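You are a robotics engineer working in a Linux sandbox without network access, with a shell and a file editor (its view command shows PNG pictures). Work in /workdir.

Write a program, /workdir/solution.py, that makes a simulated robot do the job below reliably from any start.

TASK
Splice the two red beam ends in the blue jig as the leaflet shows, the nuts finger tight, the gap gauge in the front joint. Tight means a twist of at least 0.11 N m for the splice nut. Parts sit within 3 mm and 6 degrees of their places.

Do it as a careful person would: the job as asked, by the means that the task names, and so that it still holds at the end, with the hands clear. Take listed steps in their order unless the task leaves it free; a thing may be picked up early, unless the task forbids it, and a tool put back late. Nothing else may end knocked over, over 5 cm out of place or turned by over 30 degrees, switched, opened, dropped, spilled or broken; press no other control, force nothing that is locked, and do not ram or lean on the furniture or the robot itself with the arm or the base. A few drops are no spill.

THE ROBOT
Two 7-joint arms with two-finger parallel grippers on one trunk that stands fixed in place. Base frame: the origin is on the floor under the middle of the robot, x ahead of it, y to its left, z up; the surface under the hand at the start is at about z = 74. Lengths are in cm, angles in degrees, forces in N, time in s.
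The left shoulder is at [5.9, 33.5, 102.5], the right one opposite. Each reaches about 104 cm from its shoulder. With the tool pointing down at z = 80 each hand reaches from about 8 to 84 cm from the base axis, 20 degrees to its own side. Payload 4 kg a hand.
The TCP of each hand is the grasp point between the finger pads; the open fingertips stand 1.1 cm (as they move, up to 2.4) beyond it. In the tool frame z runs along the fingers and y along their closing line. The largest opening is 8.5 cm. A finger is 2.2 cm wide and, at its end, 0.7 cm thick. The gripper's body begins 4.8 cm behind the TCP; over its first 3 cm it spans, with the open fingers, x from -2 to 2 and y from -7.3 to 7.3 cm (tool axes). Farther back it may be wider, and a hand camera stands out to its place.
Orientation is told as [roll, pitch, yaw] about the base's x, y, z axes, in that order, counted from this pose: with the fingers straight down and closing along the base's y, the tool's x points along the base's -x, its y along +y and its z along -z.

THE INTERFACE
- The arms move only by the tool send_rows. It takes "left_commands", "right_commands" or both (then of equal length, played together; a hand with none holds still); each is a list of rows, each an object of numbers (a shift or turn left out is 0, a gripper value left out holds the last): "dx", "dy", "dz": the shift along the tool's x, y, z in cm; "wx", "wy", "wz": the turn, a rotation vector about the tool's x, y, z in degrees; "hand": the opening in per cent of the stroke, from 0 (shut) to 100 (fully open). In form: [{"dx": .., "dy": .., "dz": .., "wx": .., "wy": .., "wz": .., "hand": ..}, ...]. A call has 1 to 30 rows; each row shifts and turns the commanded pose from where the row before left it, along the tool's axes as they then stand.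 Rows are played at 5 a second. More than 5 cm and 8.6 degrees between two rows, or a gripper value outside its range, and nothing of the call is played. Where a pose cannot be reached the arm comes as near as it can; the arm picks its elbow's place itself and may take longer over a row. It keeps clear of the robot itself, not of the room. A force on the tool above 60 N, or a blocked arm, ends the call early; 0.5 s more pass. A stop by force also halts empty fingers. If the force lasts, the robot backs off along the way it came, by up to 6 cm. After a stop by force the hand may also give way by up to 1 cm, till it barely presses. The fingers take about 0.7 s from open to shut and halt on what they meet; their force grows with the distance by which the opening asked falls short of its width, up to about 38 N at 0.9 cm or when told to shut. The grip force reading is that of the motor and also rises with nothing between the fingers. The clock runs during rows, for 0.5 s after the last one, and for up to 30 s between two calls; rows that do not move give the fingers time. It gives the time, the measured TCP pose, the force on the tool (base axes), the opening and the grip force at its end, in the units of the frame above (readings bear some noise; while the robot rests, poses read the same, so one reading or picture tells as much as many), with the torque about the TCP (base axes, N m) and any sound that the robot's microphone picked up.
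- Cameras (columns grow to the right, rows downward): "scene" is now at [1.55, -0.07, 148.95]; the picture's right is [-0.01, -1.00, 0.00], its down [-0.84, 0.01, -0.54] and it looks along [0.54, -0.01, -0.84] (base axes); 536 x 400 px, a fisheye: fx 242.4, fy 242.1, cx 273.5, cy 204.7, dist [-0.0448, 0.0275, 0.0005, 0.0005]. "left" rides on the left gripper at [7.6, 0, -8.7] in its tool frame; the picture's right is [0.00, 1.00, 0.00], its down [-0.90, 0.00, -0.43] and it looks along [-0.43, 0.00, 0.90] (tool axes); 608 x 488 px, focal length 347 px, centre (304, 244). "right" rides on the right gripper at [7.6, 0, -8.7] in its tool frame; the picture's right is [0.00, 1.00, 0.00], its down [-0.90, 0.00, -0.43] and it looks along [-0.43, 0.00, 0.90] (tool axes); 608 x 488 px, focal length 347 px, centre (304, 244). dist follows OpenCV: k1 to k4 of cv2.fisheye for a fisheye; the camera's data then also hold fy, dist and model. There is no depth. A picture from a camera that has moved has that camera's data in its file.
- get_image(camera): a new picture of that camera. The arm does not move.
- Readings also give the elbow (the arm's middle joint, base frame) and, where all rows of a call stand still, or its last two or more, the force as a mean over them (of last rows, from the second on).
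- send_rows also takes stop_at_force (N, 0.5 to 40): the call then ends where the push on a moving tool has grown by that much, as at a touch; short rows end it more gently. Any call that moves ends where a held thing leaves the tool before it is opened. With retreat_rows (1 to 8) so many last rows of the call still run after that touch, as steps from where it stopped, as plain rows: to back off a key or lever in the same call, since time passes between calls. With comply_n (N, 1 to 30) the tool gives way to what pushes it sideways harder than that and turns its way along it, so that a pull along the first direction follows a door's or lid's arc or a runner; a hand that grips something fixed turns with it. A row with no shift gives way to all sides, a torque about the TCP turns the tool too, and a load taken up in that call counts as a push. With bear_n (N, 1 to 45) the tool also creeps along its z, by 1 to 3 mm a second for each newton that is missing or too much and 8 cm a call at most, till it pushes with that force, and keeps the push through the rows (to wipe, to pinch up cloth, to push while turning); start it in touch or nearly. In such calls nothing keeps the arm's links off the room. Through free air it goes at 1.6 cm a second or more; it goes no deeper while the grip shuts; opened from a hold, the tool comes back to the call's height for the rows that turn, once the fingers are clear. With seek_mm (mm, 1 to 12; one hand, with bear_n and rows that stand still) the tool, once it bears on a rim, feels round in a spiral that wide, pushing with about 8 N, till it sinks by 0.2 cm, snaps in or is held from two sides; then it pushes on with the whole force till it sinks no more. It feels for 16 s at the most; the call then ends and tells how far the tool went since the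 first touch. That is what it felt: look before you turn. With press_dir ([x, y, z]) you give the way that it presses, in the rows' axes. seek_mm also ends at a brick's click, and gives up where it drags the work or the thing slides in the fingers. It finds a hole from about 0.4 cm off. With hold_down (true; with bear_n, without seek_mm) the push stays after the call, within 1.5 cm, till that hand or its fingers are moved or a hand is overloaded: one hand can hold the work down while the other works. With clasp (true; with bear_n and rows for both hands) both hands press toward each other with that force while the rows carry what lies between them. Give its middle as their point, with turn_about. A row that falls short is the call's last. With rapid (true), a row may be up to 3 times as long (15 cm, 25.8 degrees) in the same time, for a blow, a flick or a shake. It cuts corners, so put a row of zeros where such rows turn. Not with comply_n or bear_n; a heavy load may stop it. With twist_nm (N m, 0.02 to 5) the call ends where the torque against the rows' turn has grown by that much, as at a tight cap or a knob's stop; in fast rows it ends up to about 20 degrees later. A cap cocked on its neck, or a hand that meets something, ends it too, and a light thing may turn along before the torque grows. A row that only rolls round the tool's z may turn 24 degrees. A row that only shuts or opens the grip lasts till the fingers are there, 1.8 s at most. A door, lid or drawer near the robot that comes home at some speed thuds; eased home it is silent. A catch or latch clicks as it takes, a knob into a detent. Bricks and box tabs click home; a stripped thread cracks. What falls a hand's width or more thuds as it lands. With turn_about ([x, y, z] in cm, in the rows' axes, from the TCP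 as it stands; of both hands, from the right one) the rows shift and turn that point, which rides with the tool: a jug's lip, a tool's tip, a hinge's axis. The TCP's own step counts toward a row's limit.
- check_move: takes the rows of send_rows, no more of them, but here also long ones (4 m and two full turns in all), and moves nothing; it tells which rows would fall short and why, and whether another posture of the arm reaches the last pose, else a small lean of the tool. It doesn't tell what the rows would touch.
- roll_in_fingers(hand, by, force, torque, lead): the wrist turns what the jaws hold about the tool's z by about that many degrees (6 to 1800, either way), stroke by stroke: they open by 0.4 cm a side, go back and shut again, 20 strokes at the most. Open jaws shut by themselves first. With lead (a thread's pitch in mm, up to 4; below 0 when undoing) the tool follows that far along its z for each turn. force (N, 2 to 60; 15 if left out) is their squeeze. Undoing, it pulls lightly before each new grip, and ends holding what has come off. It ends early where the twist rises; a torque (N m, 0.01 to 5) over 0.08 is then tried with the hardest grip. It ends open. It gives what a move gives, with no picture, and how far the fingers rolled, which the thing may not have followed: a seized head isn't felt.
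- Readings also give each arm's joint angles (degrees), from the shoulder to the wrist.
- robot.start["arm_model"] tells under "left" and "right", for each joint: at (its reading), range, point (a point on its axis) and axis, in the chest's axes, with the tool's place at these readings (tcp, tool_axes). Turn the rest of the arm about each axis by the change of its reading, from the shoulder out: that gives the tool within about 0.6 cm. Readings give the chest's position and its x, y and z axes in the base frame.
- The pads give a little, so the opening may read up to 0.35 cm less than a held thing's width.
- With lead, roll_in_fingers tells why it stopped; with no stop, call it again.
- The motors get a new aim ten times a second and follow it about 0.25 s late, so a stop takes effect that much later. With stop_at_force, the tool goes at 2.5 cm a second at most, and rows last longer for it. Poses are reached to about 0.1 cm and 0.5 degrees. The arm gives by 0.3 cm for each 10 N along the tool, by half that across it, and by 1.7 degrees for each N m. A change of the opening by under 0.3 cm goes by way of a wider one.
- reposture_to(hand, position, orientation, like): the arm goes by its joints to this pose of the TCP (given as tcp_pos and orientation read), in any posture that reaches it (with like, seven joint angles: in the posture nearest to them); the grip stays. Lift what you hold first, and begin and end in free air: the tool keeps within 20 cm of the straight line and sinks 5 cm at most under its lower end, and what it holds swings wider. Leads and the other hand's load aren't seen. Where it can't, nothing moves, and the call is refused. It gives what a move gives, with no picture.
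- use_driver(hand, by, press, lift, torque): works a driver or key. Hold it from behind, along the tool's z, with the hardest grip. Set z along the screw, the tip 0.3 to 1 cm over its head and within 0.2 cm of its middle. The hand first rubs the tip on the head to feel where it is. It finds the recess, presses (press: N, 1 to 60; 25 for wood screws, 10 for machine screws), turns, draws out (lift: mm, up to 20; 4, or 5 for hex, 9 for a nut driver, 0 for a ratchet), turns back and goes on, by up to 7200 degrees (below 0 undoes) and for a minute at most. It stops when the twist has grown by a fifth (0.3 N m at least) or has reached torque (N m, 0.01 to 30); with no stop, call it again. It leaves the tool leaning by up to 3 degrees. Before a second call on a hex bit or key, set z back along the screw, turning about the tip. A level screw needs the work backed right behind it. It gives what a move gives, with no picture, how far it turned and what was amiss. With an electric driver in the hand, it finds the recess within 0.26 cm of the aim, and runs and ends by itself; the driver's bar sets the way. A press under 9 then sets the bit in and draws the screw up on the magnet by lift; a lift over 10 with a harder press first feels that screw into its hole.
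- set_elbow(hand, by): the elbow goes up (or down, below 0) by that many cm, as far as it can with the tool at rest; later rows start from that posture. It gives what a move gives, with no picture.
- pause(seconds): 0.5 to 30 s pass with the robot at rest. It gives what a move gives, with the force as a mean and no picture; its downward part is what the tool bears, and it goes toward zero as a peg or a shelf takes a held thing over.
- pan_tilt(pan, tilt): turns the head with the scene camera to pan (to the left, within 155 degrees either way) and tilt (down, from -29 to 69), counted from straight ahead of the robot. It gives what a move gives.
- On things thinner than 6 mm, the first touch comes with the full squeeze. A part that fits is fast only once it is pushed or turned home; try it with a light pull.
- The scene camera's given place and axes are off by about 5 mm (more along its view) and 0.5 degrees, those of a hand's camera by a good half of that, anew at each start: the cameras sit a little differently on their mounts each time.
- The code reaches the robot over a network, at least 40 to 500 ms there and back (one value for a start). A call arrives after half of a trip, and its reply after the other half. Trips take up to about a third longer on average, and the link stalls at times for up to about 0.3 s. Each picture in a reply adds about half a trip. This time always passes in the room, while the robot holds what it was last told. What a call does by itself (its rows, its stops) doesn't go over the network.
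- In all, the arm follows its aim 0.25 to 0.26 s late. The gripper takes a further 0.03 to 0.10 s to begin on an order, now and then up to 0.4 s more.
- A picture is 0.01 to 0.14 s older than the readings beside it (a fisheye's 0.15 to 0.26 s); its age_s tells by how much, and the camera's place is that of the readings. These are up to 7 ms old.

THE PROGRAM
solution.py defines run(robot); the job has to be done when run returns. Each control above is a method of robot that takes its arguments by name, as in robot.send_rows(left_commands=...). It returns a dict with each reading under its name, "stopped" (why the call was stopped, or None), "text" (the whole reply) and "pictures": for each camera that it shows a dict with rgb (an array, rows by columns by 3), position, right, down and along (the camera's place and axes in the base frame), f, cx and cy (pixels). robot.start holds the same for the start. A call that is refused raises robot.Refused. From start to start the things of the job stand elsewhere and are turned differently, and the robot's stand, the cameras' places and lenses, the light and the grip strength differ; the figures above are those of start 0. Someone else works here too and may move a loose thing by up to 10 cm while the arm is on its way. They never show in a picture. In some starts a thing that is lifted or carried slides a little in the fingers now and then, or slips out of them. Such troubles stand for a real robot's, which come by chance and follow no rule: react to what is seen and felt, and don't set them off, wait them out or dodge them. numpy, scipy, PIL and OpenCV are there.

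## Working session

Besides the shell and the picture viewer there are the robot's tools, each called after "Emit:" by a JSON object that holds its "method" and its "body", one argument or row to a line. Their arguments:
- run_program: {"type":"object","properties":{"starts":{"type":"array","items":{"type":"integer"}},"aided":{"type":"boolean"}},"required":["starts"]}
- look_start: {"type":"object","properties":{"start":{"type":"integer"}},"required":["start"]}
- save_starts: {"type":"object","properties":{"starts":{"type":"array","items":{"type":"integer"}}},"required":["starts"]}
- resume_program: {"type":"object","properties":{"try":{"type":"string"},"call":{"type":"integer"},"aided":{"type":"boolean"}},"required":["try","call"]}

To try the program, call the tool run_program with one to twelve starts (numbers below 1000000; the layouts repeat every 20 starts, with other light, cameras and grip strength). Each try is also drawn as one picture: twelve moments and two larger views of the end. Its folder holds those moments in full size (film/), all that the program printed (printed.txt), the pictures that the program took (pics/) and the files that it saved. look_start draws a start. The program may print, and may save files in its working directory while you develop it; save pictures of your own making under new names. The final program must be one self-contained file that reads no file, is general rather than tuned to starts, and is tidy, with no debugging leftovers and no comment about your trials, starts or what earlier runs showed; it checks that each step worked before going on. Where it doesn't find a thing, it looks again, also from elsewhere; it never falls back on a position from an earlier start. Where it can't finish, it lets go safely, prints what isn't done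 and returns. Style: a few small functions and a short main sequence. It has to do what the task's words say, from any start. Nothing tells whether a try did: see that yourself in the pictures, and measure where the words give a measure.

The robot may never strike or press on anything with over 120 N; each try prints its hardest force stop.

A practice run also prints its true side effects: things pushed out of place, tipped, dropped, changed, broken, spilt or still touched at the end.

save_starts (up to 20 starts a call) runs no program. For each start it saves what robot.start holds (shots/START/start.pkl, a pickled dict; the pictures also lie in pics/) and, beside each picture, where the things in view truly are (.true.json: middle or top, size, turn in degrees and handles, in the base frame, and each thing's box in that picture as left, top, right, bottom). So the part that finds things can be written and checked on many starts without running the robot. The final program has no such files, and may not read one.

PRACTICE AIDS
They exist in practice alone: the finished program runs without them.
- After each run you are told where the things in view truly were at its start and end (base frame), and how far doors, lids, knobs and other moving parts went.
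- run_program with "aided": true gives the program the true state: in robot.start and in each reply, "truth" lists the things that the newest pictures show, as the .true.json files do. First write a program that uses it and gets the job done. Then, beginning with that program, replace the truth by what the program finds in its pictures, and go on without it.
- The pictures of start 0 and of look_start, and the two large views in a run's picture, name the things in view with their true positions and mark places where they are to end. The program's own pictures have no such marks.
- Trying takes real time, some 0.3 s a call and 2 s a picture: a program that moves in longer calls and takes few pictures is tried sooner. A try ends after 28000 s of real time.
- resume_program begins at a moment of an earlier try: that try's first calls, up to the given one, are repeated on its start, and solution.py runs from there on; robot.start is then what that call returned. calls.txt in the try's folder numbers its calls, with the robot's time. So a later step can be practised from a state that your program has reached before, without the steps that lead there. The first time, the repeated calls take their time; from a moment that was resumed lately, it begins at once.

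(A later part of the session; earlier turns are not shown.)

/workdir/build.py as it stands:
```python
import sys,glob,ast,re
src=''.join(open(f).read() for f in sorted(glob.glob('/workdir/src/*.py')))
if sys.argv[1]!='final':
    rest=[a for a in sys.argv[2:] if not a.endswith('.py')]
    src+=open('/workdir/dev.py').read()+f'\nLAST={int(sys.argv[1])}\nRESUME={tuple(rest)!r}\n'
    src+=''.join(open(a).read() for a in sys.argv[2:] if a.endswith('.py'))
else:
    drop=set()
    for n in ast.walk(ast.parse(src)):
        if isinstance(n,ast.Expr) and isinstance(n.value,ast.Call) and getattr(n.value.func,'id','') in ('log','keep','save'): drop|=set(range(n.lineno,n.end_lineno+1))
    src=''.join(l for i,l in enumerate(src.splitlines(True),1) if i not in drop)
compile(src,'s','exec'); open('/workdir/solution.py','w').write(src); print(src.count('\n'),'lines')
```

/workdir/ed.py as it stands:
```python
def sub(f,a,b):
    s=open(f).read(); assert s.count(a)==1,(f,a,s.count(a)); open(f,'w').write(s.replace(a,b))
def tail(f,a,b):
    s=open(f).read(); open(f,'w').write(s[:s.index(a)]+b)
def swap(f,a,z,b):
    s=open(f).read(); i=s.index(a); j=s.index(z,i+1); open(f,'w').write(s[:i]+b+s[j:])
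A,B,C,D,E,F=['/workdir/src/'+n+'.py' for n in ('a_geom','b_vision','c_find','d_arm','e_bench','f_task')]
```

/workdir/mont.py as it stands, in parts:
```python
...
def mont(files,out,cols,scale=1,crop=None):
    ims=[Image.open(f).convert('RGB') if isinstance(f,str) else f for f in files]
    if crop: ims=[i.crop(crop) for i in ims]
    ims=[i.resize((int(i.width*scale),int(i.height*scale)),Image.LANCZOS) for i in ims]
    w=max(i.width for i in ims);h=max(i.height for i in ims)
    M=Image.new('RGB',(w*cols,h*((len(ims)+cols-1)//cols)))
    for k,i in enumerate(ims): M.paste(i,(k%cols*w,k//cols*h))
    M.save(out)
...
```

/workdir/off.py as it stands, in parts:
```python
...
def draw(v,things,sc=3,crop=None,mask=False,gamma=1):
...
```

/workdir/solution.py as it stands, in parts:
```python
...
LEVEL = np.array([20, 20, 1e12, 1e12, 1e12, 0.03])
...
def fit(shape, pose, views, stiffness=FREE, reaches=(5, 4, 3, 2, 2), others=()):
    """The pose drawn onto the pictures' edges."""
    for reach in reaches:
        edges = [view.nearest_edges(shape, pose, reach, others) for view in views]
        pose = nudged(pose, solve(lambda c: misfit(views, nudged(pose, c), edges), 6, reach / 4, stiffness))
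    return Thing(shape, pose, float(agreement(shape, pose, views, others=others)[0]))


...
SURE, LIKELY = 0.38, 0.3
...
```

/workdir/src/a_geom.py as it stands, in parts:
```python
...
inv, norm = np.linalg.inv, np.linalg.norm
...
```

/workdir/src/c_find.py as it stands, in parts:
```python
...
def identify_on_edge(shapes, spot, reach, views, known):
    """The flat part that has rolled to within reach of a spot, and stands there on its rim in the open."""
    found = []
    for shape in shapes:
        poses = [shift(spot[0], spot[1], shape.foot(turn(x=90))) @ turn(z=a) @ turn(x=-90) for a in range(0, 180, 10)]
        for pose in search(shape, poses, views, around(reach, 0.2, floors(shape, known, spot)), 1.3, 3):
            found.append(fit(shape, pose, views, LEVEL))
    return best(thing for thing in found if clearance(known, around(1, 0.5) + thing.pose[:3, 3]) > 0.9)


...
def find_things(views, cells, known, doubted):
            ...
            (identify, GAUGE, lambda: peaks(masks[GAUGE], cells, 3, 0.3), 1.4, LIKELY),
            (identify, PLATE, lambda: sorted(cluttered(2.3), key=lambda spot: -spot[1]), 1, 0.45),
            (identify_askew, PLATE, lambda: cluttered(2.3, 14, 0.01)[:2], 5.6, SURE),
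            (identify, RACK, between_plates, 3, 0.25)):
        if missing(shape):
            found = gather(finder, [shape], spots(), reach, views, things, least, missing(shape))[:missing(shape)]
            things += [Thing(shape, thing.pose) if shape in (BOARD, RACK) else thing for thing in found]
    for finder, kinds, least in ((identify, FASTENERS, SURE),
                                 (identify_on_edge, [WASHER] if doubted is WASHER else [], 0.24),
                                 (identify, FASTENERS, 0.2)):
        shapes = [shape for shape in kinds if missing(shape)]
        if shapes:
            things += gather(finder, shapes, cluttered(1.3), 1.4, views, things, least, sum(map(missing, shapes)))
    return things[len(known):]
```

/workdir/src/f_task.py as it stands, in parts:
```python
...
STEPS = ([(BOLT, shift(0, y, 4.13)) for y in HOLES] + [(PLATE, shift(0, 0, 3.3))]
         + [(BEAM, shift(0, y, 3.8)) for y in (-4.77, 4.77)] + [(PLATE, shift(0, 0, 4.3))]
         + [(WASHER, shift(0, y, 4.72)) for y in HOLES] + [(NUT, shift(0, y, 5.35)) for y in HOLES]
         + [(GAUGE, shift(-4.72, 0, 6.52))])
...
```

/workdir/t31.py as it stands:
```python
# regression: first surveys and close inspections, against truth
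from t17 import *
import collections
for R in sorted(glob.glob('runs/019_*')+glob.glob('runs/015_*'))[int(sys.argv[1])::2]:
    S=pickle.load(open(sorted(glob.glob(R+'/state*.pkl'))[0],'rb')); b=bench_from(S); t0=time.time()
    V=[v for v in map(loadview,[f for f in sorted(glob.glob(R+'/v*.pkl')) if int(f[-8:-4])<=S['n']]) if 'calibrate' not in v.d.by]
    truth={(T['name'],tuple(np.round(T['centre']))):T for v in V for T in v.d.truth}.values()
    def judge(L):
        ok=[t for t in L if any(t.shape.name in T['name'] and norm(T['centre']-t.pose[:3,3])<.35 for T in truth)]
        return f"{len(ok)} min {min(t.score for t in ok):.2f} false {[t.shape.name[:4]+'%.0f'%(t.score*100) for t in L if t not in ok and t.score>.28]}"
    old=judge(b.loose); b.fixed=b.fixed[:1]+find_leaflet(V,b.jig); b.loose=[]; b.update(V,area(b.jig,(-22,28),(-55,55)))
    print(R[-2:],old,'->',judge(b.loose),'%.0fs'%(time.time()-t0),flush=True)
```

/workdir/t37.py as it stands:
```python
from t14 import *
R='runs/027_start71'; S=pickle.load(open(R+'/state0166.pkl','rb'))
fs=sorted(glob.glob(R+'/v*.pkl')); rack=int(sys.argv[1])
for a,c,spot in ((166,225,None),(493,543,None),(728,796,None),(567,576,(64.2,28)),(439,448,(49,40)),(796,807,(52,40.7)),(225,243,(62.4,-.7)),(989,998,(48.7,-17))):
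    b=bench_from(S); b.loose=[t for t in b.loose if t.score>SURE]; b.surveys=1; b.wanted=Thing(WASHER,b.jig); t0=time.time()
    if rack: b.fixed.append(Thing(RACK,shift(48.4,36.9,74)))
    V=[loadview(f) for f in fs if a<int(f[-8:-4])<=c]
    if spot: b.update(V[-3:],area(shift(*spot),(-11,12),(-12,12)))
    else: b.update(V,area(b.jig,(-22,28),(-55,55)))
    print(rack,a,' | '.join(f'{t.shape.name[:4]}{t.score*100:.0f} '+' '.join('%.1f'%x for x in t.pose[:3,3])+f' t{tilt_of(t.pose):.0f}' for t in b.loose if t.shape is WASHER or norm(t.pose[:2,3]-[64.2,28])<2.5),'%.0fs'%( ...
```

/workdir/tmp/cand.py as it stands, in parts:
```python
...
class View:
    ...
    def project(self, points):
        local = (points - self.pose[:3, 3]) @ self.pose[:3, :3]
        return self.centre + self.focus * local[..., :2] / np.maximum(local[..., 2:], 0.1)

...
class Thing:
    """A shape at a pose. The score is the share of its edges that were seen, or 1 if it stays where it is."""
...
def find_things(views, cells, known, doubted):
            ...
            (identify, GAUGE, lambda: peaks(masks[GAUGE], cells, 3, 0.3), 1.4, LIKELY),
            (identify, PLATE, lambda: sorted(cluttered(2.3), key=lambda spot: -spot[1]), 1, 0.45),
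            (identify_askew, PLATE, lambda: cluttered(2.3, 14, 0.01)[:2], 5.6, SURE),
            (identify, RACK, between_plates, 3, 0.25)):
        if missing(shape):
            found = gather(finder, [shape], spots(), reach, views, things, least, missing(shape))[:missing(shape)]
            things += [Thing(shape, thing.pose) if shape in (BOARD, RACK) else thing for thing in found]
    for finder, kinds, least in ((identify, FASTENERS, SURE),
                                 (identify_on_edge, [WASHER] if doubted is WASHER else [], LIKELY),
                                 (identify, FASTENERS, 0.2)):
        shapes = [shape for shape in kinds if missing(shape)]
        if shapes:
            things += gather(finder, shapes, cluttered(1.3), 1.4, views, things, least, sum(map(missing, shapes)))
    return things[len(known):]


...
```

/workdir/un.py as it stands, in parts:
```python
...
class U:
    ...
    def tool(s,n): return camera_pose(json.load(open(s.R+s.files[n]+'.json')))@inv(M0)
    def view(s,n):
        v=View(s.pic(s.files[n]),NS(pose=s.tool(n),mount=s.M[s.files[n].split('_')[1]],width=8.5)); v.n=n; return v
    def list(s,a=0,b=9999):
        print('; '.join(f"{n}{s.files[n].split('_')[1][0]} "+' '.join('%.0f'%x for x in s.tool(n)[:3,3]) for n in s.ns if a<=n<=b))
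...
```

```bash
cd /workdir && cp old/final_B.py solution.py; cut -c1-200 runs/028*/log.txt
```

```text
[51 1175s] SURVEY () jig100 rack100 bolt100 bolt100 bolt100 bolt100 cove100 beam100 beam100 cove100 wash100 leaf100 boar100 gap 58 wash69 wash67 nut52 nut51 nut50 nut44 nut42 wash26
[51 1175s] jig [59.85  9.94] -0.11
[51 1175s] === STATE 9 cpu 16 wall 109
[60 1202s] FOUND washer [ 48.73 -20.97  75.72] -26.56 0.00 0.69 fit ('left', -33, 0, 0, 2.4, 3.7)
[65 1216s] last look [ 0.09 -0.05] 0.58
[70 1227s] pinch False 2.38 [ 0.03  0.07 -0.38] 0.39
[70 1227s] gripped 2.38 [-0.6, -0.3, 0.0]
[74 1235s]    truth-believed [-0.03 -0.07 -0.03] yaw -1.95 tilt 2
[74 1235s] in hand 2.38 kept [-0.05  0.01  0.  ] 0.58 slid [-0.05  0.01  0.  ] [-0.  0. -0.] 0.58
[77 1242s] cocked [-0.12 -0.06  0.71]
[87 1254s] placed washer [0.16 0.07 0.15] [-2. -2. -2.] 0.56
[87 1254s]    truth-believed [ 0.14  0.01 -0.02] yaw 5.11 tilt 0
[87 1254s] === STATE 10 cpu 19 wall 213
[98 1273s] FOUND washer [ 48.76 -11.06  75.72] -59.67 0.00 0.60 fit ('right', -34, 0, 0, 2.4, 3.7)
[101 1278s] last look [-0.08  0.05] 0.64
[107 1290s] pinch False 2.39 [-0.02 -0.01 -0.28] 0.30
[107 1290s] gripped 2.39 [-0.7, -0.2, -0.2]
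[111 1300s]    truth-believed [-0.01  0.03  0.04] yaw -0.83 tilt 1
[111 1300s] in hand 2.39 kept [-0.06  0.    0.  ] 0.39 slid [-0.06  0.01  0.  ] [-0.  0.  0.] 0.40
[113 1306s] cocked [0.05 0.04 1.05]
[123 1318s] placed washer [0.11 0.17 0.27] [10.  9.  5.] 0.22
[123 1318s]    truth-believed [-0.05  0.31  0.88] yaw 0.11 tilt 59
[123 1318s] TROUBLE the washer does not sit right [59.86  7.61 87.69]
[131 1334s] tamp (0, 180) [ 0.1   0.   -0.04]
[135 1348s] tamp (90, 270) [-0.07 -0.03 -0.17]
[153 1380s] placed washer [-0.08  0.11 -0.14] [ 10. -12.  -2.] 0.14
[153 1380s]    truth-believed [ 0.95  1.61 -0.02] yaw -5.89 tilt 0
[153 1380s] === STATE 10 cpu 24 wall 414
[162 1394s] FOUND washer [60.79  9.06 78.72] -2.43 0.00 0.54 fit ('left', -22, 0, 0, 2.4, 3.7)
[165 1401s] last look [-0.   -0.05] 0.55
[172 1415s] pinch True 2.32 [ 0.09 -0.05  0.01] 0.44
[178 1424s] pinch True 2.31 [ 0.01 -0.03 -0.03] 0.49
[184 1433s] pinch True 2.38 [-0.04 -0.09 -0.03] 0.30
[190 1443s] pinch True 2.40 [ 0.05 -0.02 -0.02] 0.30
[196 1452s] pinch True 2.30 [ 0.06  0.02 -0.01] 0.46
[196 1452s] gripped 2.30 [0.2, 0.2, 0.7]
[200 1458s]    truth-believed [0.02 0.04 0.03] yaw -6.97 tilt 0
[200 1458s] in hand 2.30 kept [-0.  0.  0.] 0.32 slid [-0.  0.  0.] [ 0.  0. -0.] 0.32
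[203 1466s] touch [-0.02  0.   -0.01] [3.0, -0.3, -0.6]
[213 1479s] placed washer [0.04 0.1  0.14] [ 2. -3. -0.] 0.44
[213 1479s]    truth-believed [ 0.05  0.11 -0.02] yaw -3.89 tilt 0
[213 1479s] === STATE 11 cpu 27 wall 946
[320 1675s] SURVEY (55, 16) gap 59 nut54 nut50 nut59 nut40 nut38 wash31 wash27
[356 1748s] FOUND washer [64.2  28.06 75.19] 61.95 90.00 0.31 MOVE ('left', -10, 36, 54, 2.4, 3.7)
[359 1767s] last look [0.   0.01] 0.54
[366 1780s] pinch False 2.39 [ 0.01 -0.   -0.25] 0.19
[366 1780s] gripped 2.39 [-0.7, 0.8, 4.4]
[370 1791s]    truth-believed [ 0.    0.06 -0.06] yaw 3.02 tilt 1
[370 1791s] in hand 2.39 kept [-0.02  0.01  0.  ] 0.64 slid [-0.02  0.01  0.  ] [-0.  0. -1.] 0.64
[373 1798s] set down [-0.02 -0.03  0.53]
[376 1802s] === STATE 11 cpu 91 wall 1282
```

```bash
cd /workdir && export OMP_NUM_THREADS=1 OPENBLAS_NUM_THREADS=1; python - <<'E'
from ed import *
sub(C,'''            found.append(fit(shape, pose, views, LEVEL))
''','''            found.append(fit(shape, pose, views, LEVEL))
            found[-1].score += 0.05  # seen from above, its faces hardly show
''')
sub(C,'''else [], 0.24)''','''else [], LIKELY)''')
E
(timeout 500 python t31.py 0 > tmp/r0.txt 2>&1 &); timeout 400 python t37.py 1 | cut -c1-150; python build.py final; awk 'length>120' solution.py; grep -n "log(\|keep(\|save(\|G\.\|truth\|open(" solution.py; cp solution.py old/final_C.py; diff old/final_B.py solution.py; sleep 200; cat tmp/r0.txt
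```

```text
1 166 wash34 51.2 -23.1 76.8 t90 | wash33 64.2 28.1 75.2 t90 | wash27 48.8 -16.0 75.7 t0 | wash24 48.8 -21.1 75.7 t0 | wash23 48.8 -11.1 75.7 t0 | was
1 493 wash40 51.2 -15.9 76.8 t90 | wash33 64.4 28.0 75.2 t90 | wash32 51.2 -12.2 76.8 t90 | wash29 54.4 -31.0 74.1 t0 | wash24 48.8 -16.0 75.7 t0 | wa
1 728 wash44 44.9 44.4 75.8 t90 | wash40 64.2 28.0 75.2 t90 | wash32 48.7 -21.8 76.8 t90 | wash30 50.1 -21.1 76.8 t90 | wash23 48.7 -11.1 75.7 t0 22s
1 567 wash46 59.9 12.4 79.1 t3 | wash42 64.2 28.0 75.2 t90 | wash26 56.6 19.4 76.0 t26 2s
1 439 wash46 59.9 12.4 79.1 t3 3s
1 796 wash46 59.9 12.4 79.1 t3 2s
1 225 wash46 59.9 12.4 79.1 t3 | wash22 63.0 -1.7 75.1 t0 2s
1 989 wash46 59.9 12.4 79.1 t3 | wash25 48.4 -15.9 75.7 t0 | wash23 48.7 -20.8 75.7 t0 | wash22 48.8 -11.2 75.6 t38 | wash20 48.8 -25.8 75.7 t0 4s
1342 lines
488a489,499
> def identify_on_edge(shapes, spot, reach, views, known):
>     """The flat part that has rolled to within reach of a spot, and stands there on its rim in the open."""
>     found = []
>     for shape in shapes:
>         poses = [shift(spot[0], spot[1], shape.foot(turn(x=90))) @ turn(z=a) @ turn(x=-90) for a in range(0, 180, 10)]
>         for pose in search(shape, poses, views, around(reach, 0.2, floors(shape, known, spot)), 1.3, 3):
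>             found.append(fit(shape, pose, views, LEVEL))
>             found[-1].score += 0.05  # seen from above, its faces hardly show
>     return best(thing for thing in found if clearance(known, around(1, 0.5) + thing.pose[:3, 3]) > 0.9)
> 
> 
652,653c663,666
<     for least in (SURE, 0.2):
<         shapes = [shape for shape in FASTENERS if missing(shape)]
---
>     for finder, kinds, least in ((identify, FASTENERS, SURE),
>                                  (identify_on_edge, [WASHER] if doubted is WASHER else [], LIKELY),
>                                  (identify, FASTENERS, 0.2)):
>         shapes = [shape for shape in kinds if missing(shape)]
655c668
<             things += gather(identify, shapes, cluttered(1.3), 1.4, views, things, least, sum(map(missing, shapes)))
---
>             things += gather(finder, shapes, cluttered(1.3), 1.4, views, things, least, sum(map(missing, shapes)))
959,960d971
<         width, held = (2 * np.max((abs(y) + abs(shape.radii[:, 0]))[(abs(x) < 1.1 - rim) & (z < -rim)], initial=0)
<                        for rim in (-0.1, 0.18))
961a973,974
>         across = 2 * (abs(y) + abs(shape.radii[:, 0]) * norm(tips[:2, 1]))
>         width, held = (np.max(across[(abs(x) < 1.1 - rim) & (z < -rim)], initial=0) for rim in (-0.1, 0.18))
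1202a1216,1228
> def finish_washer(bench, seat):
>     """Strokes down both sides of a bolt, twice and crosswise, in case a washer hangs cocked on its tip."""
>     arm = bench.arm
>     for headings in ((0, 180), (90, 270)):
>         tool = min((seat.pose @ shift(z=finger_reach(1.6) + 0.3) @ turn(z=a) @ DOWN for a in headings), key=arm.strain)
>         if arm.reaches(shift(z=4) @ tool):
>             arm.travel(shift(z=4) @ tool, bench.things())
>             arm.grip(1.6)
>             arm.settle(shift(z=2.5) @ tool)
>             arm.creep(tool, 0.12, 4)
>             arm.rise(4)
> 
> 
1255a1282,1283
>     if seat.shape is WASHER and apart(hand, seat.pose) < 6:
>         finish_washer(bench, seat)
20 16 min 0.44 false ['nut50'] -> 16 min 0.44 false ['nut50'] 30s
23 16 min 0.41 false [] -> 17 min 0.35 false [] 38s
27 17 min 0.48 false [] -> 17 min 0.48 false [] 30s
32 17 min 0.46 false [] -> 17 min 0.46 false [] 29s
34 17 min 0.49 false [] -> 17 min 0.49 false [] 14s
37 16 min 0.31 false ['nut38'] -> 16 min 0.36 false ['nut38'] 36s
22 17 min 0.49 false [] -> 17 min 0.49 false [] 13s
26 17 min 0.38 false [] -> 17 min 0.38 false [] 27s
30 17 min 0.44 false ['nut47'] -> 17 min 0.44 false ['nut47'] 27s
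35 17 min 0.49 false [] -> 17 min 0.49 false [] 12s
```

Emit:
{"method": "run_program", "body": {
  "starts": [100,102,103,104,107,111,112,114,116,108,113,105]
}}

```text
start 100: the program ran to its end; ended at 2178 s after 882 calls; force stops 0; side effects: none; picture: runs/029_start100/film.png
truly, at the start (base frame, cm): splice bolt middle [56.4, -4.1, 76.9], turned 151.0 degrees; splice washer middle [55.8, -22.2, 74.9], turned -76.0 degrees; splice bolt middle [41.8, -22.8, 75.9], turned 109.0 degrees; splice washer middle [48.7, -26.0, 75.7], turned -90.0 degrees; splice bolt middle [74.1, -26.6, 75.9], turned 39.0 degrees; splice washer middle [55.2, -29.8, 74.9], turned -60.0 degrees; splice bolt middle [56.9, -9.9, 76.9], turned 75.0 degrees; splice washer middle [48.7, -36.0, 75.7], turned -90.0 degrees; cover plate middle [44.0, 27.0, 76.3], turned -90.0 degrees; beam end middle [71.0, 39.1, 76.7], turned -65.0 degrees; cover plate middle [53.0, 27.0, 76.3], turned -90.0 degrees; beam end middle [68.8, 21.5, 76.7], turned -113.0 degrees; gap gauge middle [43.9, -11.6, 75.4], turned -155.0 degrees; splice nut middle [54.7, -16.4, 75.0], turned 159.0 degrees; splice nut middle [60.1, -30.0, 75.3], turned -98.0 degrees; splice nut middle [59.7, -35.5, 75.3], turned -68.0 degrees
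truly, at the end (base frame, cm): splice bolt middle [60.0, 2.5, 78.1], turned 87.0 degrees; splice bolt middle [60.0, -2.5, 78.1], turned 86.0 degrees; splice bolt middle [60.0, -7.1, 78.1], turned 88.0 degrees; splice bolt middle [60.0, 7.0, 78.1], turned 145.0 degrees; cover plate middle [60.0, 0.0, 77.3], turned -90.0 degrees; beam end middle [59.9, -4.8, 77.8], turned -90.0 degrees; cover plate middle [60.0, 0.0, 78.3], turned 90.0 degrees; beam end middle [60.0, 4.7, 77.8], turned 89.0 degrees; gap gauge middle [55.2, 0.0, 80.5], turned -89.0 degrees; splice nut middle [60.0, -7.1, 79.3], turned 13.0 degrees
The splice is complete.

start 102: the program ran to its end; ended at 2015 s after 809 calls; force stops 0; side effects: none; picture: runs/029_start102/film.png
truly, at the start (base frame, cm): splice bolt middle [44.7, -3.2, 75.9], turned -160.0 degrees; splice washer middle [48.7, -16.0, 75.7], turned -90.0 degrees; splice bolt middle [59.0, -25.0, 76.7], turned -169.0 degrees; splice washer middle [48.7, -21.0, 75.7], turned -90.0 degrees; splice bolt middle [70.5, -13.2, 75.9], turned -83.0 degrees; splice washer middle [48.7, -26.0, 75.7], turned -90.0 degrees; splice bolt middle [49.6, -39.1, 75.9], turned 18.0 degrees; splice washer middle [48.2, -31.0, 75.7], turned -88.0 degrees; cover plate middle [44.0, 32.0, 76.3], turned -90.0 degrees; beam end middle [68.7, 37.6, 76.7], turned -169.0 degrees; cover plate middle [53.0, 32.0, 76.3], turned -90.0 degrees; beam end middle [66.8, 24.9, 76.7], turned -90.0 degrees; gap gauge middle [50.2, 17.4, 75.4], turned 89.0 degrees; splice nut middle [60.5, -15.2, 75.3], turned -162.0 degrees; splice nut middle [56.0, -19.4, 75.3], turned -100.0 degrees; splice nut middle [52.8, -23.6, 75.3], turned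 -61.0 degrees
truly, at the end (base frame, cm): splice bolt middle [60.0, -2.1, 78.1], turned -154.0 degrees; splice washer middle [60.0, 7.5, 78.7], turned 54.0 degrees; splice bolt middle [60.0, 12.0, 78.1], turned -154.0 degrees; splice washer middle [60.0, 12.1, 78.7], turned -36.0 degrees; splice bolt middle [60.0, 7.4, 78.1], turned -93.0 degrees; splice washer middle [60.0, -2.0, 78.7], turned 18.0 degrees; splice bolt middle [60.0, 2.5, 78.1], turned 87.0 degrees; splice washer middle [59.9, 2.6, 78.7], turned 54.0 degrees; beam end middle [60.0, 9.8, 77.8], turned -90.0 degrees; cover plate middle [60.0, 5.0, 78.3], turned 90.0 degrees; beam end middle [60.0, 0.2, 77.8], turned 90.0 degrees; gap gauge middle [55.3, 5.0, 80.5], turned 90.0 degrees; splice nut middle [60.0, 12.0, 79.3], turned -105.0 degrees; splice nut middle [60.0, -2.1, 79.3], turned -106.0 degrees; splice nut middle [60.0, 2.5, 79.3], turned -46.0 degrees; splice nut middle [60.0, 7.4, 79.3], turned -47.0 degrees
The splice is complete.

start 103: the program ran to its end; ended at 2673 s after 1002 calls; force stops 0; side effects: none; picture: runs/029_start103/film.png
truly, at the start (base frame, cm): splice bolt middle [65.0, -5.6, 74.8], turned 84.0 degrees; splice washer middle [52.3, -21.7, 74.9], turned -88.0 degrees; splice bolt middle [66.0, -12.7, 75.9], turned 166.0 degrees; splice washer middle [45.4, -15.7, 75.5], turned -85.0 degrees; splice bolt middle [66.2, -27.0, 75.9], turned -176.0 degrees; splice washer middle [46.7, -26.2, 74.9], turned -99.0 degrees; splice bolt middle [70.1, -23.3, 75.9], turned -69.0 degrees; splice washer middle [43.7, -31.0, 75.7], turned -90.0 degrees; cover plate middle [39.0, 32.0, 76.3], turned -90.0 degrees; beam end middle [74.0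, 36.5, 76.7], turned -108.0 degrees; cover plate middle [48.0, 32.0, 76.3], turned -90.0 degrees; beam end middle [63.1, 23.7, 76.7], turned -94.0 degrees; gap gauge middle [40.5, 0.1, 75.4], turned -92.0 degrees; splice nut middle [51.3, -11.5, 75.0], turned 62.0 degrees; splice nut middle [55.5, -17.2, 75.3], turned -73.0 degrees; splice nut middle [52.7, -29.7, 75.3], turned -86.0 degrees
truly, at the end (base frame, cm): splice bolt middle [55.0, -2.1, 78.1], turned -96.0 degrees; splice washer middle [55.1, 12.1, 78.7], turned -118.0 degrees; splice bolt middle [55.0, 12.0, 78.1], turned -155.0 degrees; splice washer middle [55.0, 7.4, 78.7], turned -145.0 degrees; splice bolt middle [55.0, 7.4, 78.1], turned -155.0 degrees; splice washer middle [55.0, 2.6, 78.7], turned 63.0 degrees; splice bolt middle [55.0, 2.5, 78.1], turned -35.0 degrees; splice washer middle [55.0, -2.1, 78.7], turned 22.0 degrees; beam end middle [55.0, 9.8, 77.8], turned 90.0 degrees; cover plate middle [55.0, 5.0, 78.3], turned 90.0 degrees; beam end middle [55.0, 0.2, 77.8], turned 90.0 degrees; gap gauge middle [50.3, 4.9, 80.5], turned -89.0 degrees; splice nut middle [55.0, 2.5, 79.3], turned 77.0 degrees; splice nut middle [55.0, 12.0, 79.3], turned -48.0 degrees; splice nut middle [55.0, 7.4, 79.3], turned -105.0 degrees; splice nut middle [55.0, -2.1, 79.3], turned 74.0 degrees
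Mishap: the cover plate slipped out of the fingers.
The splice is complete.

start 104: the program ran to its end; ended at 2104 s after 839 calls; force stops 0; side effects: none; picture: runs/029_start104/film.png
truly, at the start (base frame, cm): splice bolt middle [31.4, 2.5, 75.9], turned 142.0 degrees; splice washer middle [38.7, -31.0, 75.7], turned -90.0 degrees; splice bolt middle [33.0, -13.6, 75.9], turned 46.0 degrees; splice washer middle [38.7, -36.0, 75.7], turned -90.0 degrees; splice bolt middle [38.7, -16.7, 74.8], turned 92.0 degrees; splice washer middle [44.3, -31.8, 74.9], turned -83.0 degrees; splice bolt middle [36.4, -22.8, 75.9], turned -72.0 degrees; splice washer middle [38.7, -46.1, 75.7], turned -93.0 degrees; cover plate middle [34.0, 17.0, 76.3], turned -90.0 degrees; beam end middle [49.6, 38.3, 76.7], turned 130.0 degrees; cover plate middle [43.0, 17.0, 76.3], turned -90.0 degrees; beam end middle [59.1, 10.9, 76.7], turned -87.0 degrees; gap gauge middle [50.6, 6.8, 75.4], turned -86.0 degrees; splice nut middle [48.4, -25.6, 74.5], turned 88.0 degrees; splice nut middle [50.5, -31.8, 75.3], turned 120.0 degrees; splice nut middle [46.6, -41.7, 75.3], turned -32.0 degrees
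truly, at the end (base frame, cm): splice bolt middle [50.0, -7.6, 78.1], turned 147.0 degrees; splice washer middle [50.0, -12.4, 78.7], turned 13.0 degrees; splice bolt middle [50.0, -12.4, 78.1], turned 26.0 degrees; splice washer middle [50.0, -2.9, 78.7], turned 63.0 degrees; splice bolt middle [50.0, -17.1, 78.1], turned 85.0 degrees; splice washer middle [50.0, -7.5, 78.7], turned -98.0 degrees; splice bolt middle [50.0, -3.0, 78.1], turned -95.0 degrees; splice washer middle [49.9, -17.0, 78.7], turned 31.0 degrees; beam end middle [50.1, -5.3, 77.8], turned 90.0 degrees; cover plate middle [50.0, -10.1, 78.3], turned 90.0 degrees; beam end middle [50.1, -14.7, 77.8], turned 90.0 degrees; gap gauge middle [45.3, -10.0, 80.5], turned -89.0 degrees; splice nut middle [50.0, -17.1, 79.3], turned 73.0 degrees; splice nut middle [50.0, -3.0, 79.3], turned 134.0 degrees; splice nut middle [50.0, -7.6, 79.3], turned -44.0 degrees; splice nut middle [50.0, -12.4, 79.3], turned -163.0 degrees
The splice is complete.

start 107: the program ran to its end; ended at 2233 s after 878 calls; force stops 0; side effects: none; picture: runs/029_start107/film.png
truly, at the start (base frame, cm): splice bolt middle [63.8, -52.1, 75.9], turned -93.0 degrees; splice washer middle [51.5, -25.9, 74.9], turned -84.0 degrees; splice bolt middle [42.3, -29.7, 75.9], turned 34.0 degrees; splice washer middle [48.7, -31.0, 75.7], turned -90.0 degrees; splice bolt middle [73.0, -24.8, 75.9], turned -76.0 degrees; splice washer middle [53.7, -39.2, 74.9], turned -107.0 degrees; splice bolt middle [41.7, -11.7, 75.9], turned -72.0 degrees; splice washer middle [48.7, -41.0, 75.7], turned -90.0 degrees; cover plate middle [44.0, 22.0, 76.3], turned -90.0 degrees; beam end middle [75.0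, 27.6, 76.7], turned -10.0 degrees; cover plate middle [53.0, 22.0, 76.3], turned -90.0 degrees; beam end middle [69.5, 13.7, 76.7], turned -93.0 degrees; gap gauge middle [49.0, -9.0, 75.4], turned -75.0 degrees; splice nut middle [56.0, -22.7, 75.3], turned 86.0 degrees; splice nut middle [56.0, -29.4, 75.3], turned -47.0 degrees; splice nut middle [61.0, -35.0, 75.3], turned -52.0 degrees
truly, at the end (base frame, cm): splice bolt middle [60.0, -12.0, 78.1], turned -33.0 degrees; splice bolt middle [60.0, -2.6, 78.1], turned -34.0 degrees; splice bolt middle [60.0, 2.0, 78.1], turned -35.0 degrees; splice bolt middle [60.0, -7.5, 78.1], turned -94.0 degrees; cover plate middle [60.0, -5.0, 77.3], turned -90.0 degrees; beam end middle [60.0, -0.3, 77.8], turned -89.0 degrees; cover plate middle [60.0, -4.9, 78.3], turned 90.0 degrees; beam end middle [60.0, -9.8, 77.8], turned -90.0 degrees; gap gauge middle [55.3, -5.0, 80.5], turned 90.0 degrees; splice nut middle [60.0, -2.6, 79.3], turned 76.0 degrees
Mishap: the bolt slipped out of the fingers.
Mishap: the washer slipped out of the fingers.
The splice is complete.

start 111: the program ran to its end; ended at 2460 s after 972 calls; force stops 0; side effects: none; picture: runs/029_start111/film.png
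truly, at the start (base frame, cm): splice bolt middle [71.2, 18.2, 75.9], turned 131.0 degrees; splice washer middle [48.7, -11.0, 75.7], turned -90.0 degrees; splice bolt middle [44.9, 13.8, 75.9], turned -79.0 degrees; splice washer middle [58.4, -21.4, 74.9], turned -90.0 degrees; splice bolt middle [41.5, 1.7, 75.9], turned 57.0 degrees; splice washer middle [48.7, -21.0, 75.7], turned -90.0 degrees; splice bolt middle [40.9, -18.4, 75.9], turned 144.0 degrees; splice washer middle [61.1, -17.0, 74.9], turned -86.0 degrees; cover plate middle [44.0, 37.0, 76.3], turned -90.0 degrees; beam end middle [75.8, 44.3, 76.7], turned -115.0 degrees; cover plate middle [53.0, 37.0, 76.3], turned -90.0 degrees; beam end middle [66.0, 30.1, 76.7], turned -116.0 degrees; gap gauge middle [49.1, 5.2, 75.4], turned -22.0 degrees; splice nut middle [59.9, -12.8, 75.3], turned -97.0 degrees; splice nut middle [55.1, -14.6, 75.3], turned -65.0 degrees; splice nut middle [53.5, -20.3, 75.3], turned -34.0 degrees
truly, at the end (base frame, cm): splice bolt middle [60.0, 2.9, 78.1], turned 87.0 degrees; splice bolt middle [60.0, 7.5, 78.1], turned -94.0 degrees; splice washer middle [60.0, 7.5, 78.7], turned -115.0 degrees; splice bolt middle [60.0, 12.4, 78.1], turned 85.0 degrees; splice washer middle [60.0, 3.0, 78.7], turned 47.0 degrees; splice washer middle [60.0, 12.5, 78.7], turned -111.0 degrees; beam end middle [60.0, 5.2, 77.8], turned 90.0 degrees; cover plate middle [60.1, 10.0, 78.3], turned -90.0 degrees; beam end middle [60.1, 14.8, 77.8], turned -90.0 degrees; gap gauge middle [55.3, 10.0, 80.5], turned 90.0 degrees; splice nut middle [60.0, 12.4, 79.3], turned -43.0 degrees; splice nut middle [60.0, 17.0, 79.3], turned 17.0 degrees
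Mishap: the washer slipped out of the fingers.
Mishap: the washer slipped out of the fingers.
The splice is complete.

start 112: the program ran to its end; ended at 2671 s after 1052 calls; force stops 0; side effects: none; picture: runs/029_start112/film.png
truly, at the start (base frame, cm): splice bolt middle [56.7, -41.7, 75.9], turned -78.0 degrees; splice washer middle [53.7, -16.0, 75.7], turned -90.0 degrees; splice bolt middle [82.0, 0.7, 75.9], turned -97.0 degrees; splice washer middle [59.5, -14.8, 74.9], turned -90.0 degrees; splice bolt middle [53.2, 9.0, 75.9], turned -31.0 degrees; splice washer middle [53.7, -26.0, 75.7], turned -90.0 degrees; splice bolt middle [75.0, -9.2, 75.9], turned -115.0 degrees; splice washer middle [53.7, -31.0, 75.7], turned -90.0 degrees; cover plate middle [49.0, 32.0, 76.3], turned -90.0 degrees; beam end middle [69.3, 47.4, 76.7], turned -75.0 degrees; cover plate middle [58.0, 32.0, 76.3], turned -90.0 degrees; beam end middle [75.3, 29.5, 76.7], turned 86.0 degrees; gap gauge middle [48.5, 1.5, 75.4], turned -38.0 degrees; splice nut middle [65.8, -15.9, 75.3], turned 18.0 degrees; splice nut middle [58.6, -20.3, 75.3], turned -59.0 degrees; splice nut middle [64.2, -25.5, 75.3], turned -75.0 degrees
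truly, at the end (base frame, cm): splice washer middle [64.9, -2.0, 78.7], turned 33.0 degrees; splice bolt middle [65.0, 2.5, 78.1], turned -154.0 degrees; splice bolt middle [65.0, -2.1, 78.1], turned -36.0 degrees; splice washer middle [64.9, 2.6, 78.7], turned 10.0 degrees; cover plate middle [65.0, 4.9, 77.3], turned -90.0 degrees; beam end middle [65.0, 9.8, 77.8], turned -90.0 degrees; cover plate middle [65.0, 5.0, 78.3], turned 90.0 degrees; beam end middle [65.0, 0.3, 77.8], turned 90.0 degrees; gap gauge middle [60.3, 5.1, 80.5], turned 91.0 degrees; splice nut middle [65.0, 2.5, 79.3], turned 74.0 degrees
The splice is complete.

start 114: the program ran to its end; ended at 2357 s after 856 calls; force stops 0; side effects: none; picture: runs/029_start114/film.png
truly, at the start (base frame, cm): splice bolt middle [72.1, -12.3, 75.9], turned -102.0 degrees; splice washer middle [59.9, -26.3, 74.9], turned -95.0 degrees; splice bolt middle [56.2, 5.4, 76.9], turned -11.0 degrees; splice washer middle [53.6, -31.5, 74.9], turned -101.0 degrees; splice bolt middle [39.2, -11.5, 75.9], turned -102.0 degrees; splice washer middle [59.9, -35.0, 74.9], turned -86.0 degrees; splice bolt middle [75.3, -7.8, 75.9], turned 18.0 degrees; splice washer middle [48.7, -36.0, 75.7], turned -90.0 degrees; cover plate middle [44.0, 27.0, 76.3], turned -90.0 degrees; beam end middle [77.9, 32.0, 76.7], turned -104.0 degrees; cover plate middle [53.0, 27.0, 76.3], turned -90.0 degrees; beam end middle [67.8, 13.5, 76.7], turned -127.0 degrees; gap gauge middle [44.8, -6.9, 75.4], turned 160.0 degrees; splice nut middle [54.6, -16.3, 74.9], turned 141.0 degrees; splice nut middle [53.8, -22.6, 75.3], turned -94.0 degrees; splice nut middle [59.8, -21.3, 75.3], turned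 -35.0 degrees
truly, at the end (base frame, cm): splice bolt middle [60.0, -2.5, 78.1], turned -36.0 degrees; splice bolt middle [60.0, 7.0, 78.1], turned -156.0 degrees; splice bolt middle [60.0, 2.4, 78.1], turned -94.0 degrees; splice bolt middle [60.0, -7.1, 78.1], turned 24.0 degrees; cover plate middle [60.0, 0.0, 77.3], turned -90.0 degrees; beam end middle [60.0, -4.8, 77.8], turned -90.0 degrees; cover plate middle [60.1, 0.0, 78.3], turned 90.0 degrees; beam end middle [60.0, 4.8, 77.8], turned 90.0 degrees; gap gauge middle [55.3, 0.0, 80.5], turned -90.0 degrees; splice nut middle [60.0, -7.1, 79.3], turned 135.0 degrees
Mishap: the fingers missed the nut.
The splice is complete.

start 116: the program ran to its end; ended at 2751 s after 1036 calls; force stops 0; side effects: none; picture: runs/029_start116/film.png
truly, at the start (base frame, cm): splice bolt middle [45.7, -37.2, 75.9], turned -64.0 degrees; splice washer middle [53.7, -16.0, 75.7], turned -90.0 degrees; splice bolt middle [50.2, 13.7, 75.9], turned 109.0 degrees; splice washer middle [54.6, -21.0, 75.7], turned -97.0 degrees; splice washer middle [63.8, -21.8, 74.9], turned -56.0 degrees; splice bolt middle [44.6, -9.0, 75.9], turned -139.0 degrees; splice washer middle [53.7, -31.0, 75.7], turned -90.0 degrees; cover plate middle [50.6, 32.0, 76.3], turned -89.0 degrees; beam end middle [74.8, 42.1, 76.7], turned -114.0 degrees; cover plate middle [58.0, 32.0, 76.3], turned -90.0 degrees; beam end middle [74.1, 27.3, 76.7], turned -58.0 degrees; gap gauge middle [50.5, 5.8, 75.4], turned -26.0 degrees; splice nut middle [59.3, -2.8, 75.5], turned 172.0 degrees; splice nut middle [58.6, -15.4, 75.3], turned 127.0 degrees; splice nut middle [58.7, -23.6, 75.3], turned -105.0 degrees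; splice nut middle [63.1, -27.0, 75.3], turned -85.0 degrees
truly, at the end (base frame, cm): splice bolt middle [65.0, 12.0, 78.1], turned 25.0 degrees; splice washer middle [65.0, -2.0, 78.7], turned 24.0 degrees; splice bolt middle [65.0, 7.4, 78.1], turned 146.0 degrees; splice washer middle [65.1, 7.4, 78.7], turned -25.0 degrees; splice bolt middle [65.0, 2.5, 78.1], turned 85.0 degrees; splice washer middle [65.1, 12.0, 78.7], turned -41.0 degrees; splice bolt middle [65.0, -2.1, 78.1], turned -155.0 degrees; splice washer middle [65.0, 2.5, 78.7], turned 47.0 degrees; beam end middle [65.0, 9.8, 77.8], turned -90.0 degrees; cover plate middle [65.1, 5.0, 78.3], turned 90.0 degrees; beam end middle [65.0, 0.2, 77.8], turned -90.0 degrees; gap gauge middle [60.3, 4.9, 80.5], turned -88.0 degrees; splice nut middle [65.0, 12.0, 79.3], turned -105.0 degrees; splice nut middle [65.0, -2.1, 79.3], turned 135.0 degrees; splice nut middle [65.0, 2.5, 79.3], turned -43.0 degrees; splice nut middle [65.0, 7.4, 79.3], turned 15.0 degrees
The splice is complete.

start 108: the program ran to its end; ended at 1274 s after 783 calls; force stops 0; side effects: none; picture: runs/029_start108/film.png
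truly, at the start (base frame, cm): splice bolt middle [51.9, -17.1, 76.7], turned -21.0 degrees; splice washer middle [38.7, -21.0, 75.7], turned -90.0 degrees; splice bolt middle [31.5, -29.6, 74.8], turned -100.0 degrees; splice washer middle [38.7, -26.0, 75.7], turned -90.0 degrees; splice bolt middle [39.0, -4.8, 74.8], turned -85.0 degrees; splice washer middle [49.5, -36.1, 74.9], turned -113.0 degrees; splice bolt middle [50.6, -22.9, 76.7], turned -52.0 degrees; splice washer middle [49.1, -28.3, 74.9], turned -89.0 degrees; cover plate middle [34.0, 27.0, 76.3], turned -90.0 degrees; beam end middle [69.9, 36.3, 76.7], turned -82.0 degrees; cover plate middle [43.0, 27.0, 76.3], turned -90.0 degrees; beam end middle [54.6, 21.6, 76.7], turned -73.0 degrees; gap gauge middle [32.7, 13.2, 75.4], turned -92.0 degrees; splice nut middle [45.5, -21.5, 75.3], turned -109.0 degrees; splice nut middle [43.0, -26.7, 75.3], turned 128.0 degrees; splice nut middle [45.0, -31.9, 75.3], turned -78.0 degrees
truly, at the end (base frame, cm): splice bolt middle [50.0, 2.4, 78.1], turned -31.0 degrees; splice washer middle [38.7, -21.0, 75.7], turned -90.0 degrees; splice bolt middle [50.0, -7.1, 78.1], turned 28.0 degrees; splice washer middle [38.7, -26.0, 75.7], turned -90.0 degrees; splice bolt middle [50.0, -2.5, 78.1], turned -150.0 degrees; splice bolt middle [50.0, 7.0, 78.1], turned -31.0 degrees; splice washer middle [49.1, -28.3, 74.9], turned -89.0 degrees; beam end middle [50.0, 4.7, 77.8], turned 90.0 degrees; cover plate middle [49.0, 9.1, 78.6], turned 116.0 degrees; beam end middle [50.0, -4.8, 77.8], turned -90.0 degrees; gap gauge middle [33.7, 11.1, 75.4], turned -91.0 degrees; splice nut middle [45.5, -21.5, 75.3], turned -109.0 degrees; splice nut middle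 [43.0, -26.7, 75.3], turned 128.0 degrees
Mishap: the bolt slipped out of the fingers.
Mishap: the cover plate slipped out of the fingers.
Mishap: the cover plate slipped out of the fingers.
Mishap: the cover plate slipped out of the fingers.
Mishap: the cover plate slipped out of the fingers.
No cover plate is to be seen.
Not fitted: 1 x cover plate, 4 x washer, 4 x nut, 1 x gap gauge

start 113: the program ran to its end; ended at 2270 s after 910 calls; force stops 0; side effects: none; picture: runs/029_start113/film.png
truly, at the start (base frame, cm): splice bolt middle [31.6, 11.2, 75.9], turned -58.0 degrees; splice washer middle [41.8, -16.0, 74.9], turned -88.0 degrees; splice bolt middle [63.0, -25.9, 75.9], turned 7.0 degrees; splice washer middle [43.3, -27.0, 74.9], turned -100.0 degrees; splice bolt middle [60.7, 1.1, 74.8], turned 95.0 degrees; splice washer middle [38.7, -26.0, 75.7], turned -90.0 degrees; splice bolt middle [59.3, -4.1, 75.9], turned -75.0 degrees; splice washer middle [38.7, -31.0, 75.7], turned -90.0 degrees; cover plate middle [34.0, 32.0, 76.3], turned -90.0 degrees; beam end middle [48.5, 50.6, 76.7], turned -28.0 degrees; cover plate middle [43.0, 32.0, 76.3], turned -90.0 degrees; beam end middle [55.9, 27.1, 76.7], turned -83.0 degrees; gap gauge middle [35.7, 3.6, 75.4], turned -54.0 degrees; splice nut middle [50.9, -19.9, 75.3], turned -75.0 degrees; splice nut middle [50.1, -26.4, 75.3], turned -111.0 degrees; splice nut middle [44.7, -20.7, 75.3], turned -54.0 degrees
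truly, at the end (base frame, cm): splice bolt middle [50.0, 2.5, 78.1], turned -36.0 degrees; splice washer middle [50.0, 7.5, 78.7], turned 64.0 degrees; splice bolt middle [50.0, 7.4, 78.1], turned 25.0 degrees; splice washer middle [50.0, 12.0, 78.7], turned -79.0 degrees; splice bolt middle [50.0, -2.1, 78.1], turned 85.0 degrees; splice washer middle [50.0, -2.1, 78.7], turned 52.0 degrees; splice bolt middle [50.0, 12.0, 78.1], turned 145.0 degrees; splice washer middle [49.9, 2.6, 78.7], turned 49.0 degrees; beam end middle [50.0, 0.2, 77.8], turned -90.0 degrees; cover plate middle [50.0, 4.9, 78.3], turned 90.0 degrees; beam end middle [50.0, 9.8, 77.8], turned -90.0 degrees; gap gauge middle [45.3, 5.0, 80.5], turned -90.0 degrees; splice nut middle [50.0, 12.0, 79.3], turned -47.0 degrees; splice nut middle [50.0, 7.4, 79.3], turned -103.0 degrees; splice nut middle [50.0, 2.5, 79.3], turned -46.0 degrees; splice nut middle [50.0, -2.1, 79.3], turned -107.0 degrees
Mishap: the nut is no longer there.
The splice is complete.

start 105: the program ran to its end; ended at 2135 s after 868 calls; force stops 0; side effects: none; picture: runs/029_start105/film.png
truly, at the start (base frame, cm): splice bolt middle [40.9, -22.3, 75.9], turned -167.0 degrees; splice washer middle [48.3, -16.0, 75.7], turned -87.0 degrees; splice bolt middle [72.0, -7.6, 75.9], turned -169.0 degrees; splice washer middle [48.7, -21.0, 75.7], turned -90.0 degrees; splice bolt middle [70.5, 9.1, 75.9], turned -15.0 degrees; splice washer middle [48.7, -26.0, 75.7], turned -90.0 degrees; splice bolt middle [48.7, 1.4, 75.9], turned -175.0 degrees; splice washer middle [59.2, -17.3, 74.9], turned -106.0 degrees; cover plate middle [44.0, 32.0, 76.3], turned -90.0 degrees; beam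 end middle [74.7, 43.5, 76.7], turned 73.0 degrees; cover plate middle [53.0, 32.0, 76.3], turned -90.0 degrees; beam end middle [69.3, 27.8, 76.7], turned -73.0 degrees; gap gauge middle [45.1, 15.1, 75.4], turned -100.0 degrees; splice nut middle [44.4, -0.2, 74.5], turned -3.0 degrees; splice nut middle [53.5, -17.4, 75.3], turned 141.0 degrees; splice nut middle [56.9, -24.1, 75.3], turned 37.0 degrees
truly, at the end (base frame, cm): splice bolt middle [60.0, 12.0, 78.1], turned -155.0 degrees; splice washer middle [60.0, 7.5, 78.7], turned 43.0 degrees; splice bolt middle [60.0, -2.1, 78.1], turned -95.0 degrees; splice washer middle [60.0, 2.5, 78.7], turned 50.0 degrees; splice bolt middle [60.0, 2.5, 78.1], turned -155.0 degrees; splice washer middle [60.1, -2.0, 78.7], turned 22.0 degrees; splice bolt middle [60.0, 7.4, 78.1], turned -154.0 degrees; splice washer middle [60.0, 12.1, 78.7], turned -83.0 degrees; beam end middle [60.1, 9.8, 77.8], turned -90.0 degrees; cover plate middle [60.0, 5.0, 78.3], turned 90.0 degrees; beam end middle [60.0, 0.3, 77.8], turned 90.0 degrees; gap gauge middle [55.3, 5.1, 80.5], turned -90.0 degrees; splice nut middle [60.0, 12.0, 79.3], turned 15.0 degrees; splice nut middle [60.0, 2.5, 79.3], turned 133.0 degrees; splice nut middle [60.0, 7.4, 79.3], turned 72.0 degrees; splice nut middle [60.0, -2.1, 79.3], turned -47.0 degrees
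The splice is complete.
```

```bash
cd /workdir && export OMP_NUM_THREADS=1 OPENBLAS_NUM_THREADS=1; grep -c "plate slipped" runs/0{1[1-9],2[0-9]}*/printed.txt | grep -v ":0"; timeout 550 python - <<'E'
from un import *
ims=[]
for s in (100,102,103,104,107,111,112,114,116,108,113,105):
    u=U(f'029_{s}'); ns=u.ns[-2:]
    if s==108: ns=sorted([n for n in u.ns if n>600],key=lambda n:norm(u.tool(n)[:3,3]-u.jig[:3,3]-[0,5,14]))[:2]
    V=[u.view(n) for n in ns]; seats=[Thing(sh,u.jig@p) for sh,p in STEPS]
    v=V[0]; x,y=v.project(u.jig[:3,3]+[-1,0,5]); ims.append(draw(v,[],2,gamma=.8).crop((int(x-215)*2,int(y-150)*2,int(x+215)*2,int(y+150)*2)).resize((516,360),Image.LANCZOS))
mont(ims,'tmp/a.png',3)
u=U('029_108'); u.list(230,783)
E
```

```text
runs/016_start10/printed.txt:1
runs/016_start28/printed.txt:1
runs/016_start36/printed.txt:2
runs/016_start5/printed.txt:2
runs/016_start6/printed.txt:1
runs/016_start9/printed.txt:2
runs/017_start11/printed.txt:1
runs/017_start15/printed.txt:1
runs/017_start18/printed.txt:1
runs/017_start36/printed.txt:2
runs/017_start6/printed.txt:2
runs/017_start9/printed.txt:1
runs/019_start56/printed.txt:1
runs/020_start20/printed.txt:1
runs/020_start22/printed.txt:1
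runs/020_start25/printed.txt:1
runs/020_start27/printed.txt:1
runs/020_start29/printed.txt:3
runs/020_start35/printed.txt:1
runs/023_start64/printed.txt:1
runs/023_start67/printed.txt:1
runs/026_start88/printed.txt:2
runs/026_start93/printed.txt:1
runs/029_start103/printed.txt:1
runs/029_start108/printed.txt:4
233r 36 -0 87; 237r 36 -0 87; 240r 37 0 87; 243r 36 0 83; 252r 50 -3 83; 265r 50 -3 87; 268r 50 -3 87; 271r 31 -30 86; 274r 32 -30 86; 277r 32 -30 86; 283l 31 -30 81; 300l 36 -0 89; 303l 36 -1 89; 306l 36 -1 89; 310l 50 0 87; 313l 50 -0 87; 316l 37 -2 86; 319l 37 -2 86; 322l 37 -2 86; 326l 33 -6 80; 336l 33 -4 82; 347l 34 -3 87; 350l 34 -3 87; 353l 34 -3 87; 357l 34 -3 83; 366l 50 -7 83; 381l 50 -7 87; 384l 50 -7 87; 387l 34 27 87; 390l 34 27 87; 393l 34 27 87; 396l 34 27 83; 413l 40 17 89; 416l 40 17 89; 420l 40 17 89; 423l 50 -0 87; 426l 50 0 87; 429l 40 18 88; 432l 40 17 88; 435l 40 18 88; 438l 40 17 84; 453l 48 3 89; 456l 48 3 89; 459l 48 3 89; 463l 50 2 87; 466l 50 2 87; 469l 43 1 86; 472l 43 1 86; 475l 43 1 86; 478l 41 1 82; 494l 42 1 89; 497l 42 1 89; 500l 42 1 89; 503l 50 3 87; 506l 50 3 87; 509l 43 1 86; 512l 43 1 86; 515l 43 1 86; 519l 43 1 82; 532l 50 0 85; 544l 50 -0 86; 547l 50 -0 86; 550l 55 22 88; 553l 55 21 88; 556l 55 22 88; 559l 59 23 85; 567l 55 -5 85; 582l 50 -5 87; 585l 50 -5 87; 588l 70 36 88; 591l 70 36 88; 594l 70 36 88; 597l 65 36 85; 609l 55 5 85; 620l 50 5 87; 623l 50 5 87; 627l 43 32 87; 630l 43 31 87; 633l 43 32 87; 636l 43 27 87; 639l 43 27 87; 642l 43 27 87; 645l 43 27 83; 660l 48 6 89; 663l 48 7 89; 666l 48 7 89; 669l 50 -0 87; 672l 50 0 87; 676l 38 6 90; 679l 38 19 90; 682l 38 32 90; 685l 38 45 90; 688l 57 45 90; 691l 57 32 90; 694l 57 19 90; 697l 57 6 90; 702r 38 -6 90; 705r 38 -19 90; 708r 38 -32 90; 711r 38 -45 90; 714r 57 -45 90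; 717r 57 -32 90; 720r 57 -19 90; 723r 57 -6 90; 727r 38 -6 90; 730r 38 -19 90; 733r 38 -32 90; 736r 38 -45 90; 739r 57 -45 90; 742r 57 -32 90; 745r 57 -19 90; 748r 57 -6 90; 753l 38 6 90; 756l 38 19 90; 759l 38 32 90; 762l 38 45 90; 765l 57 45 90; 768l 57 32 90; 771l 57 19 90; 774l 57 6 90; 778l 28 28 87; 781l 28 28 87
```

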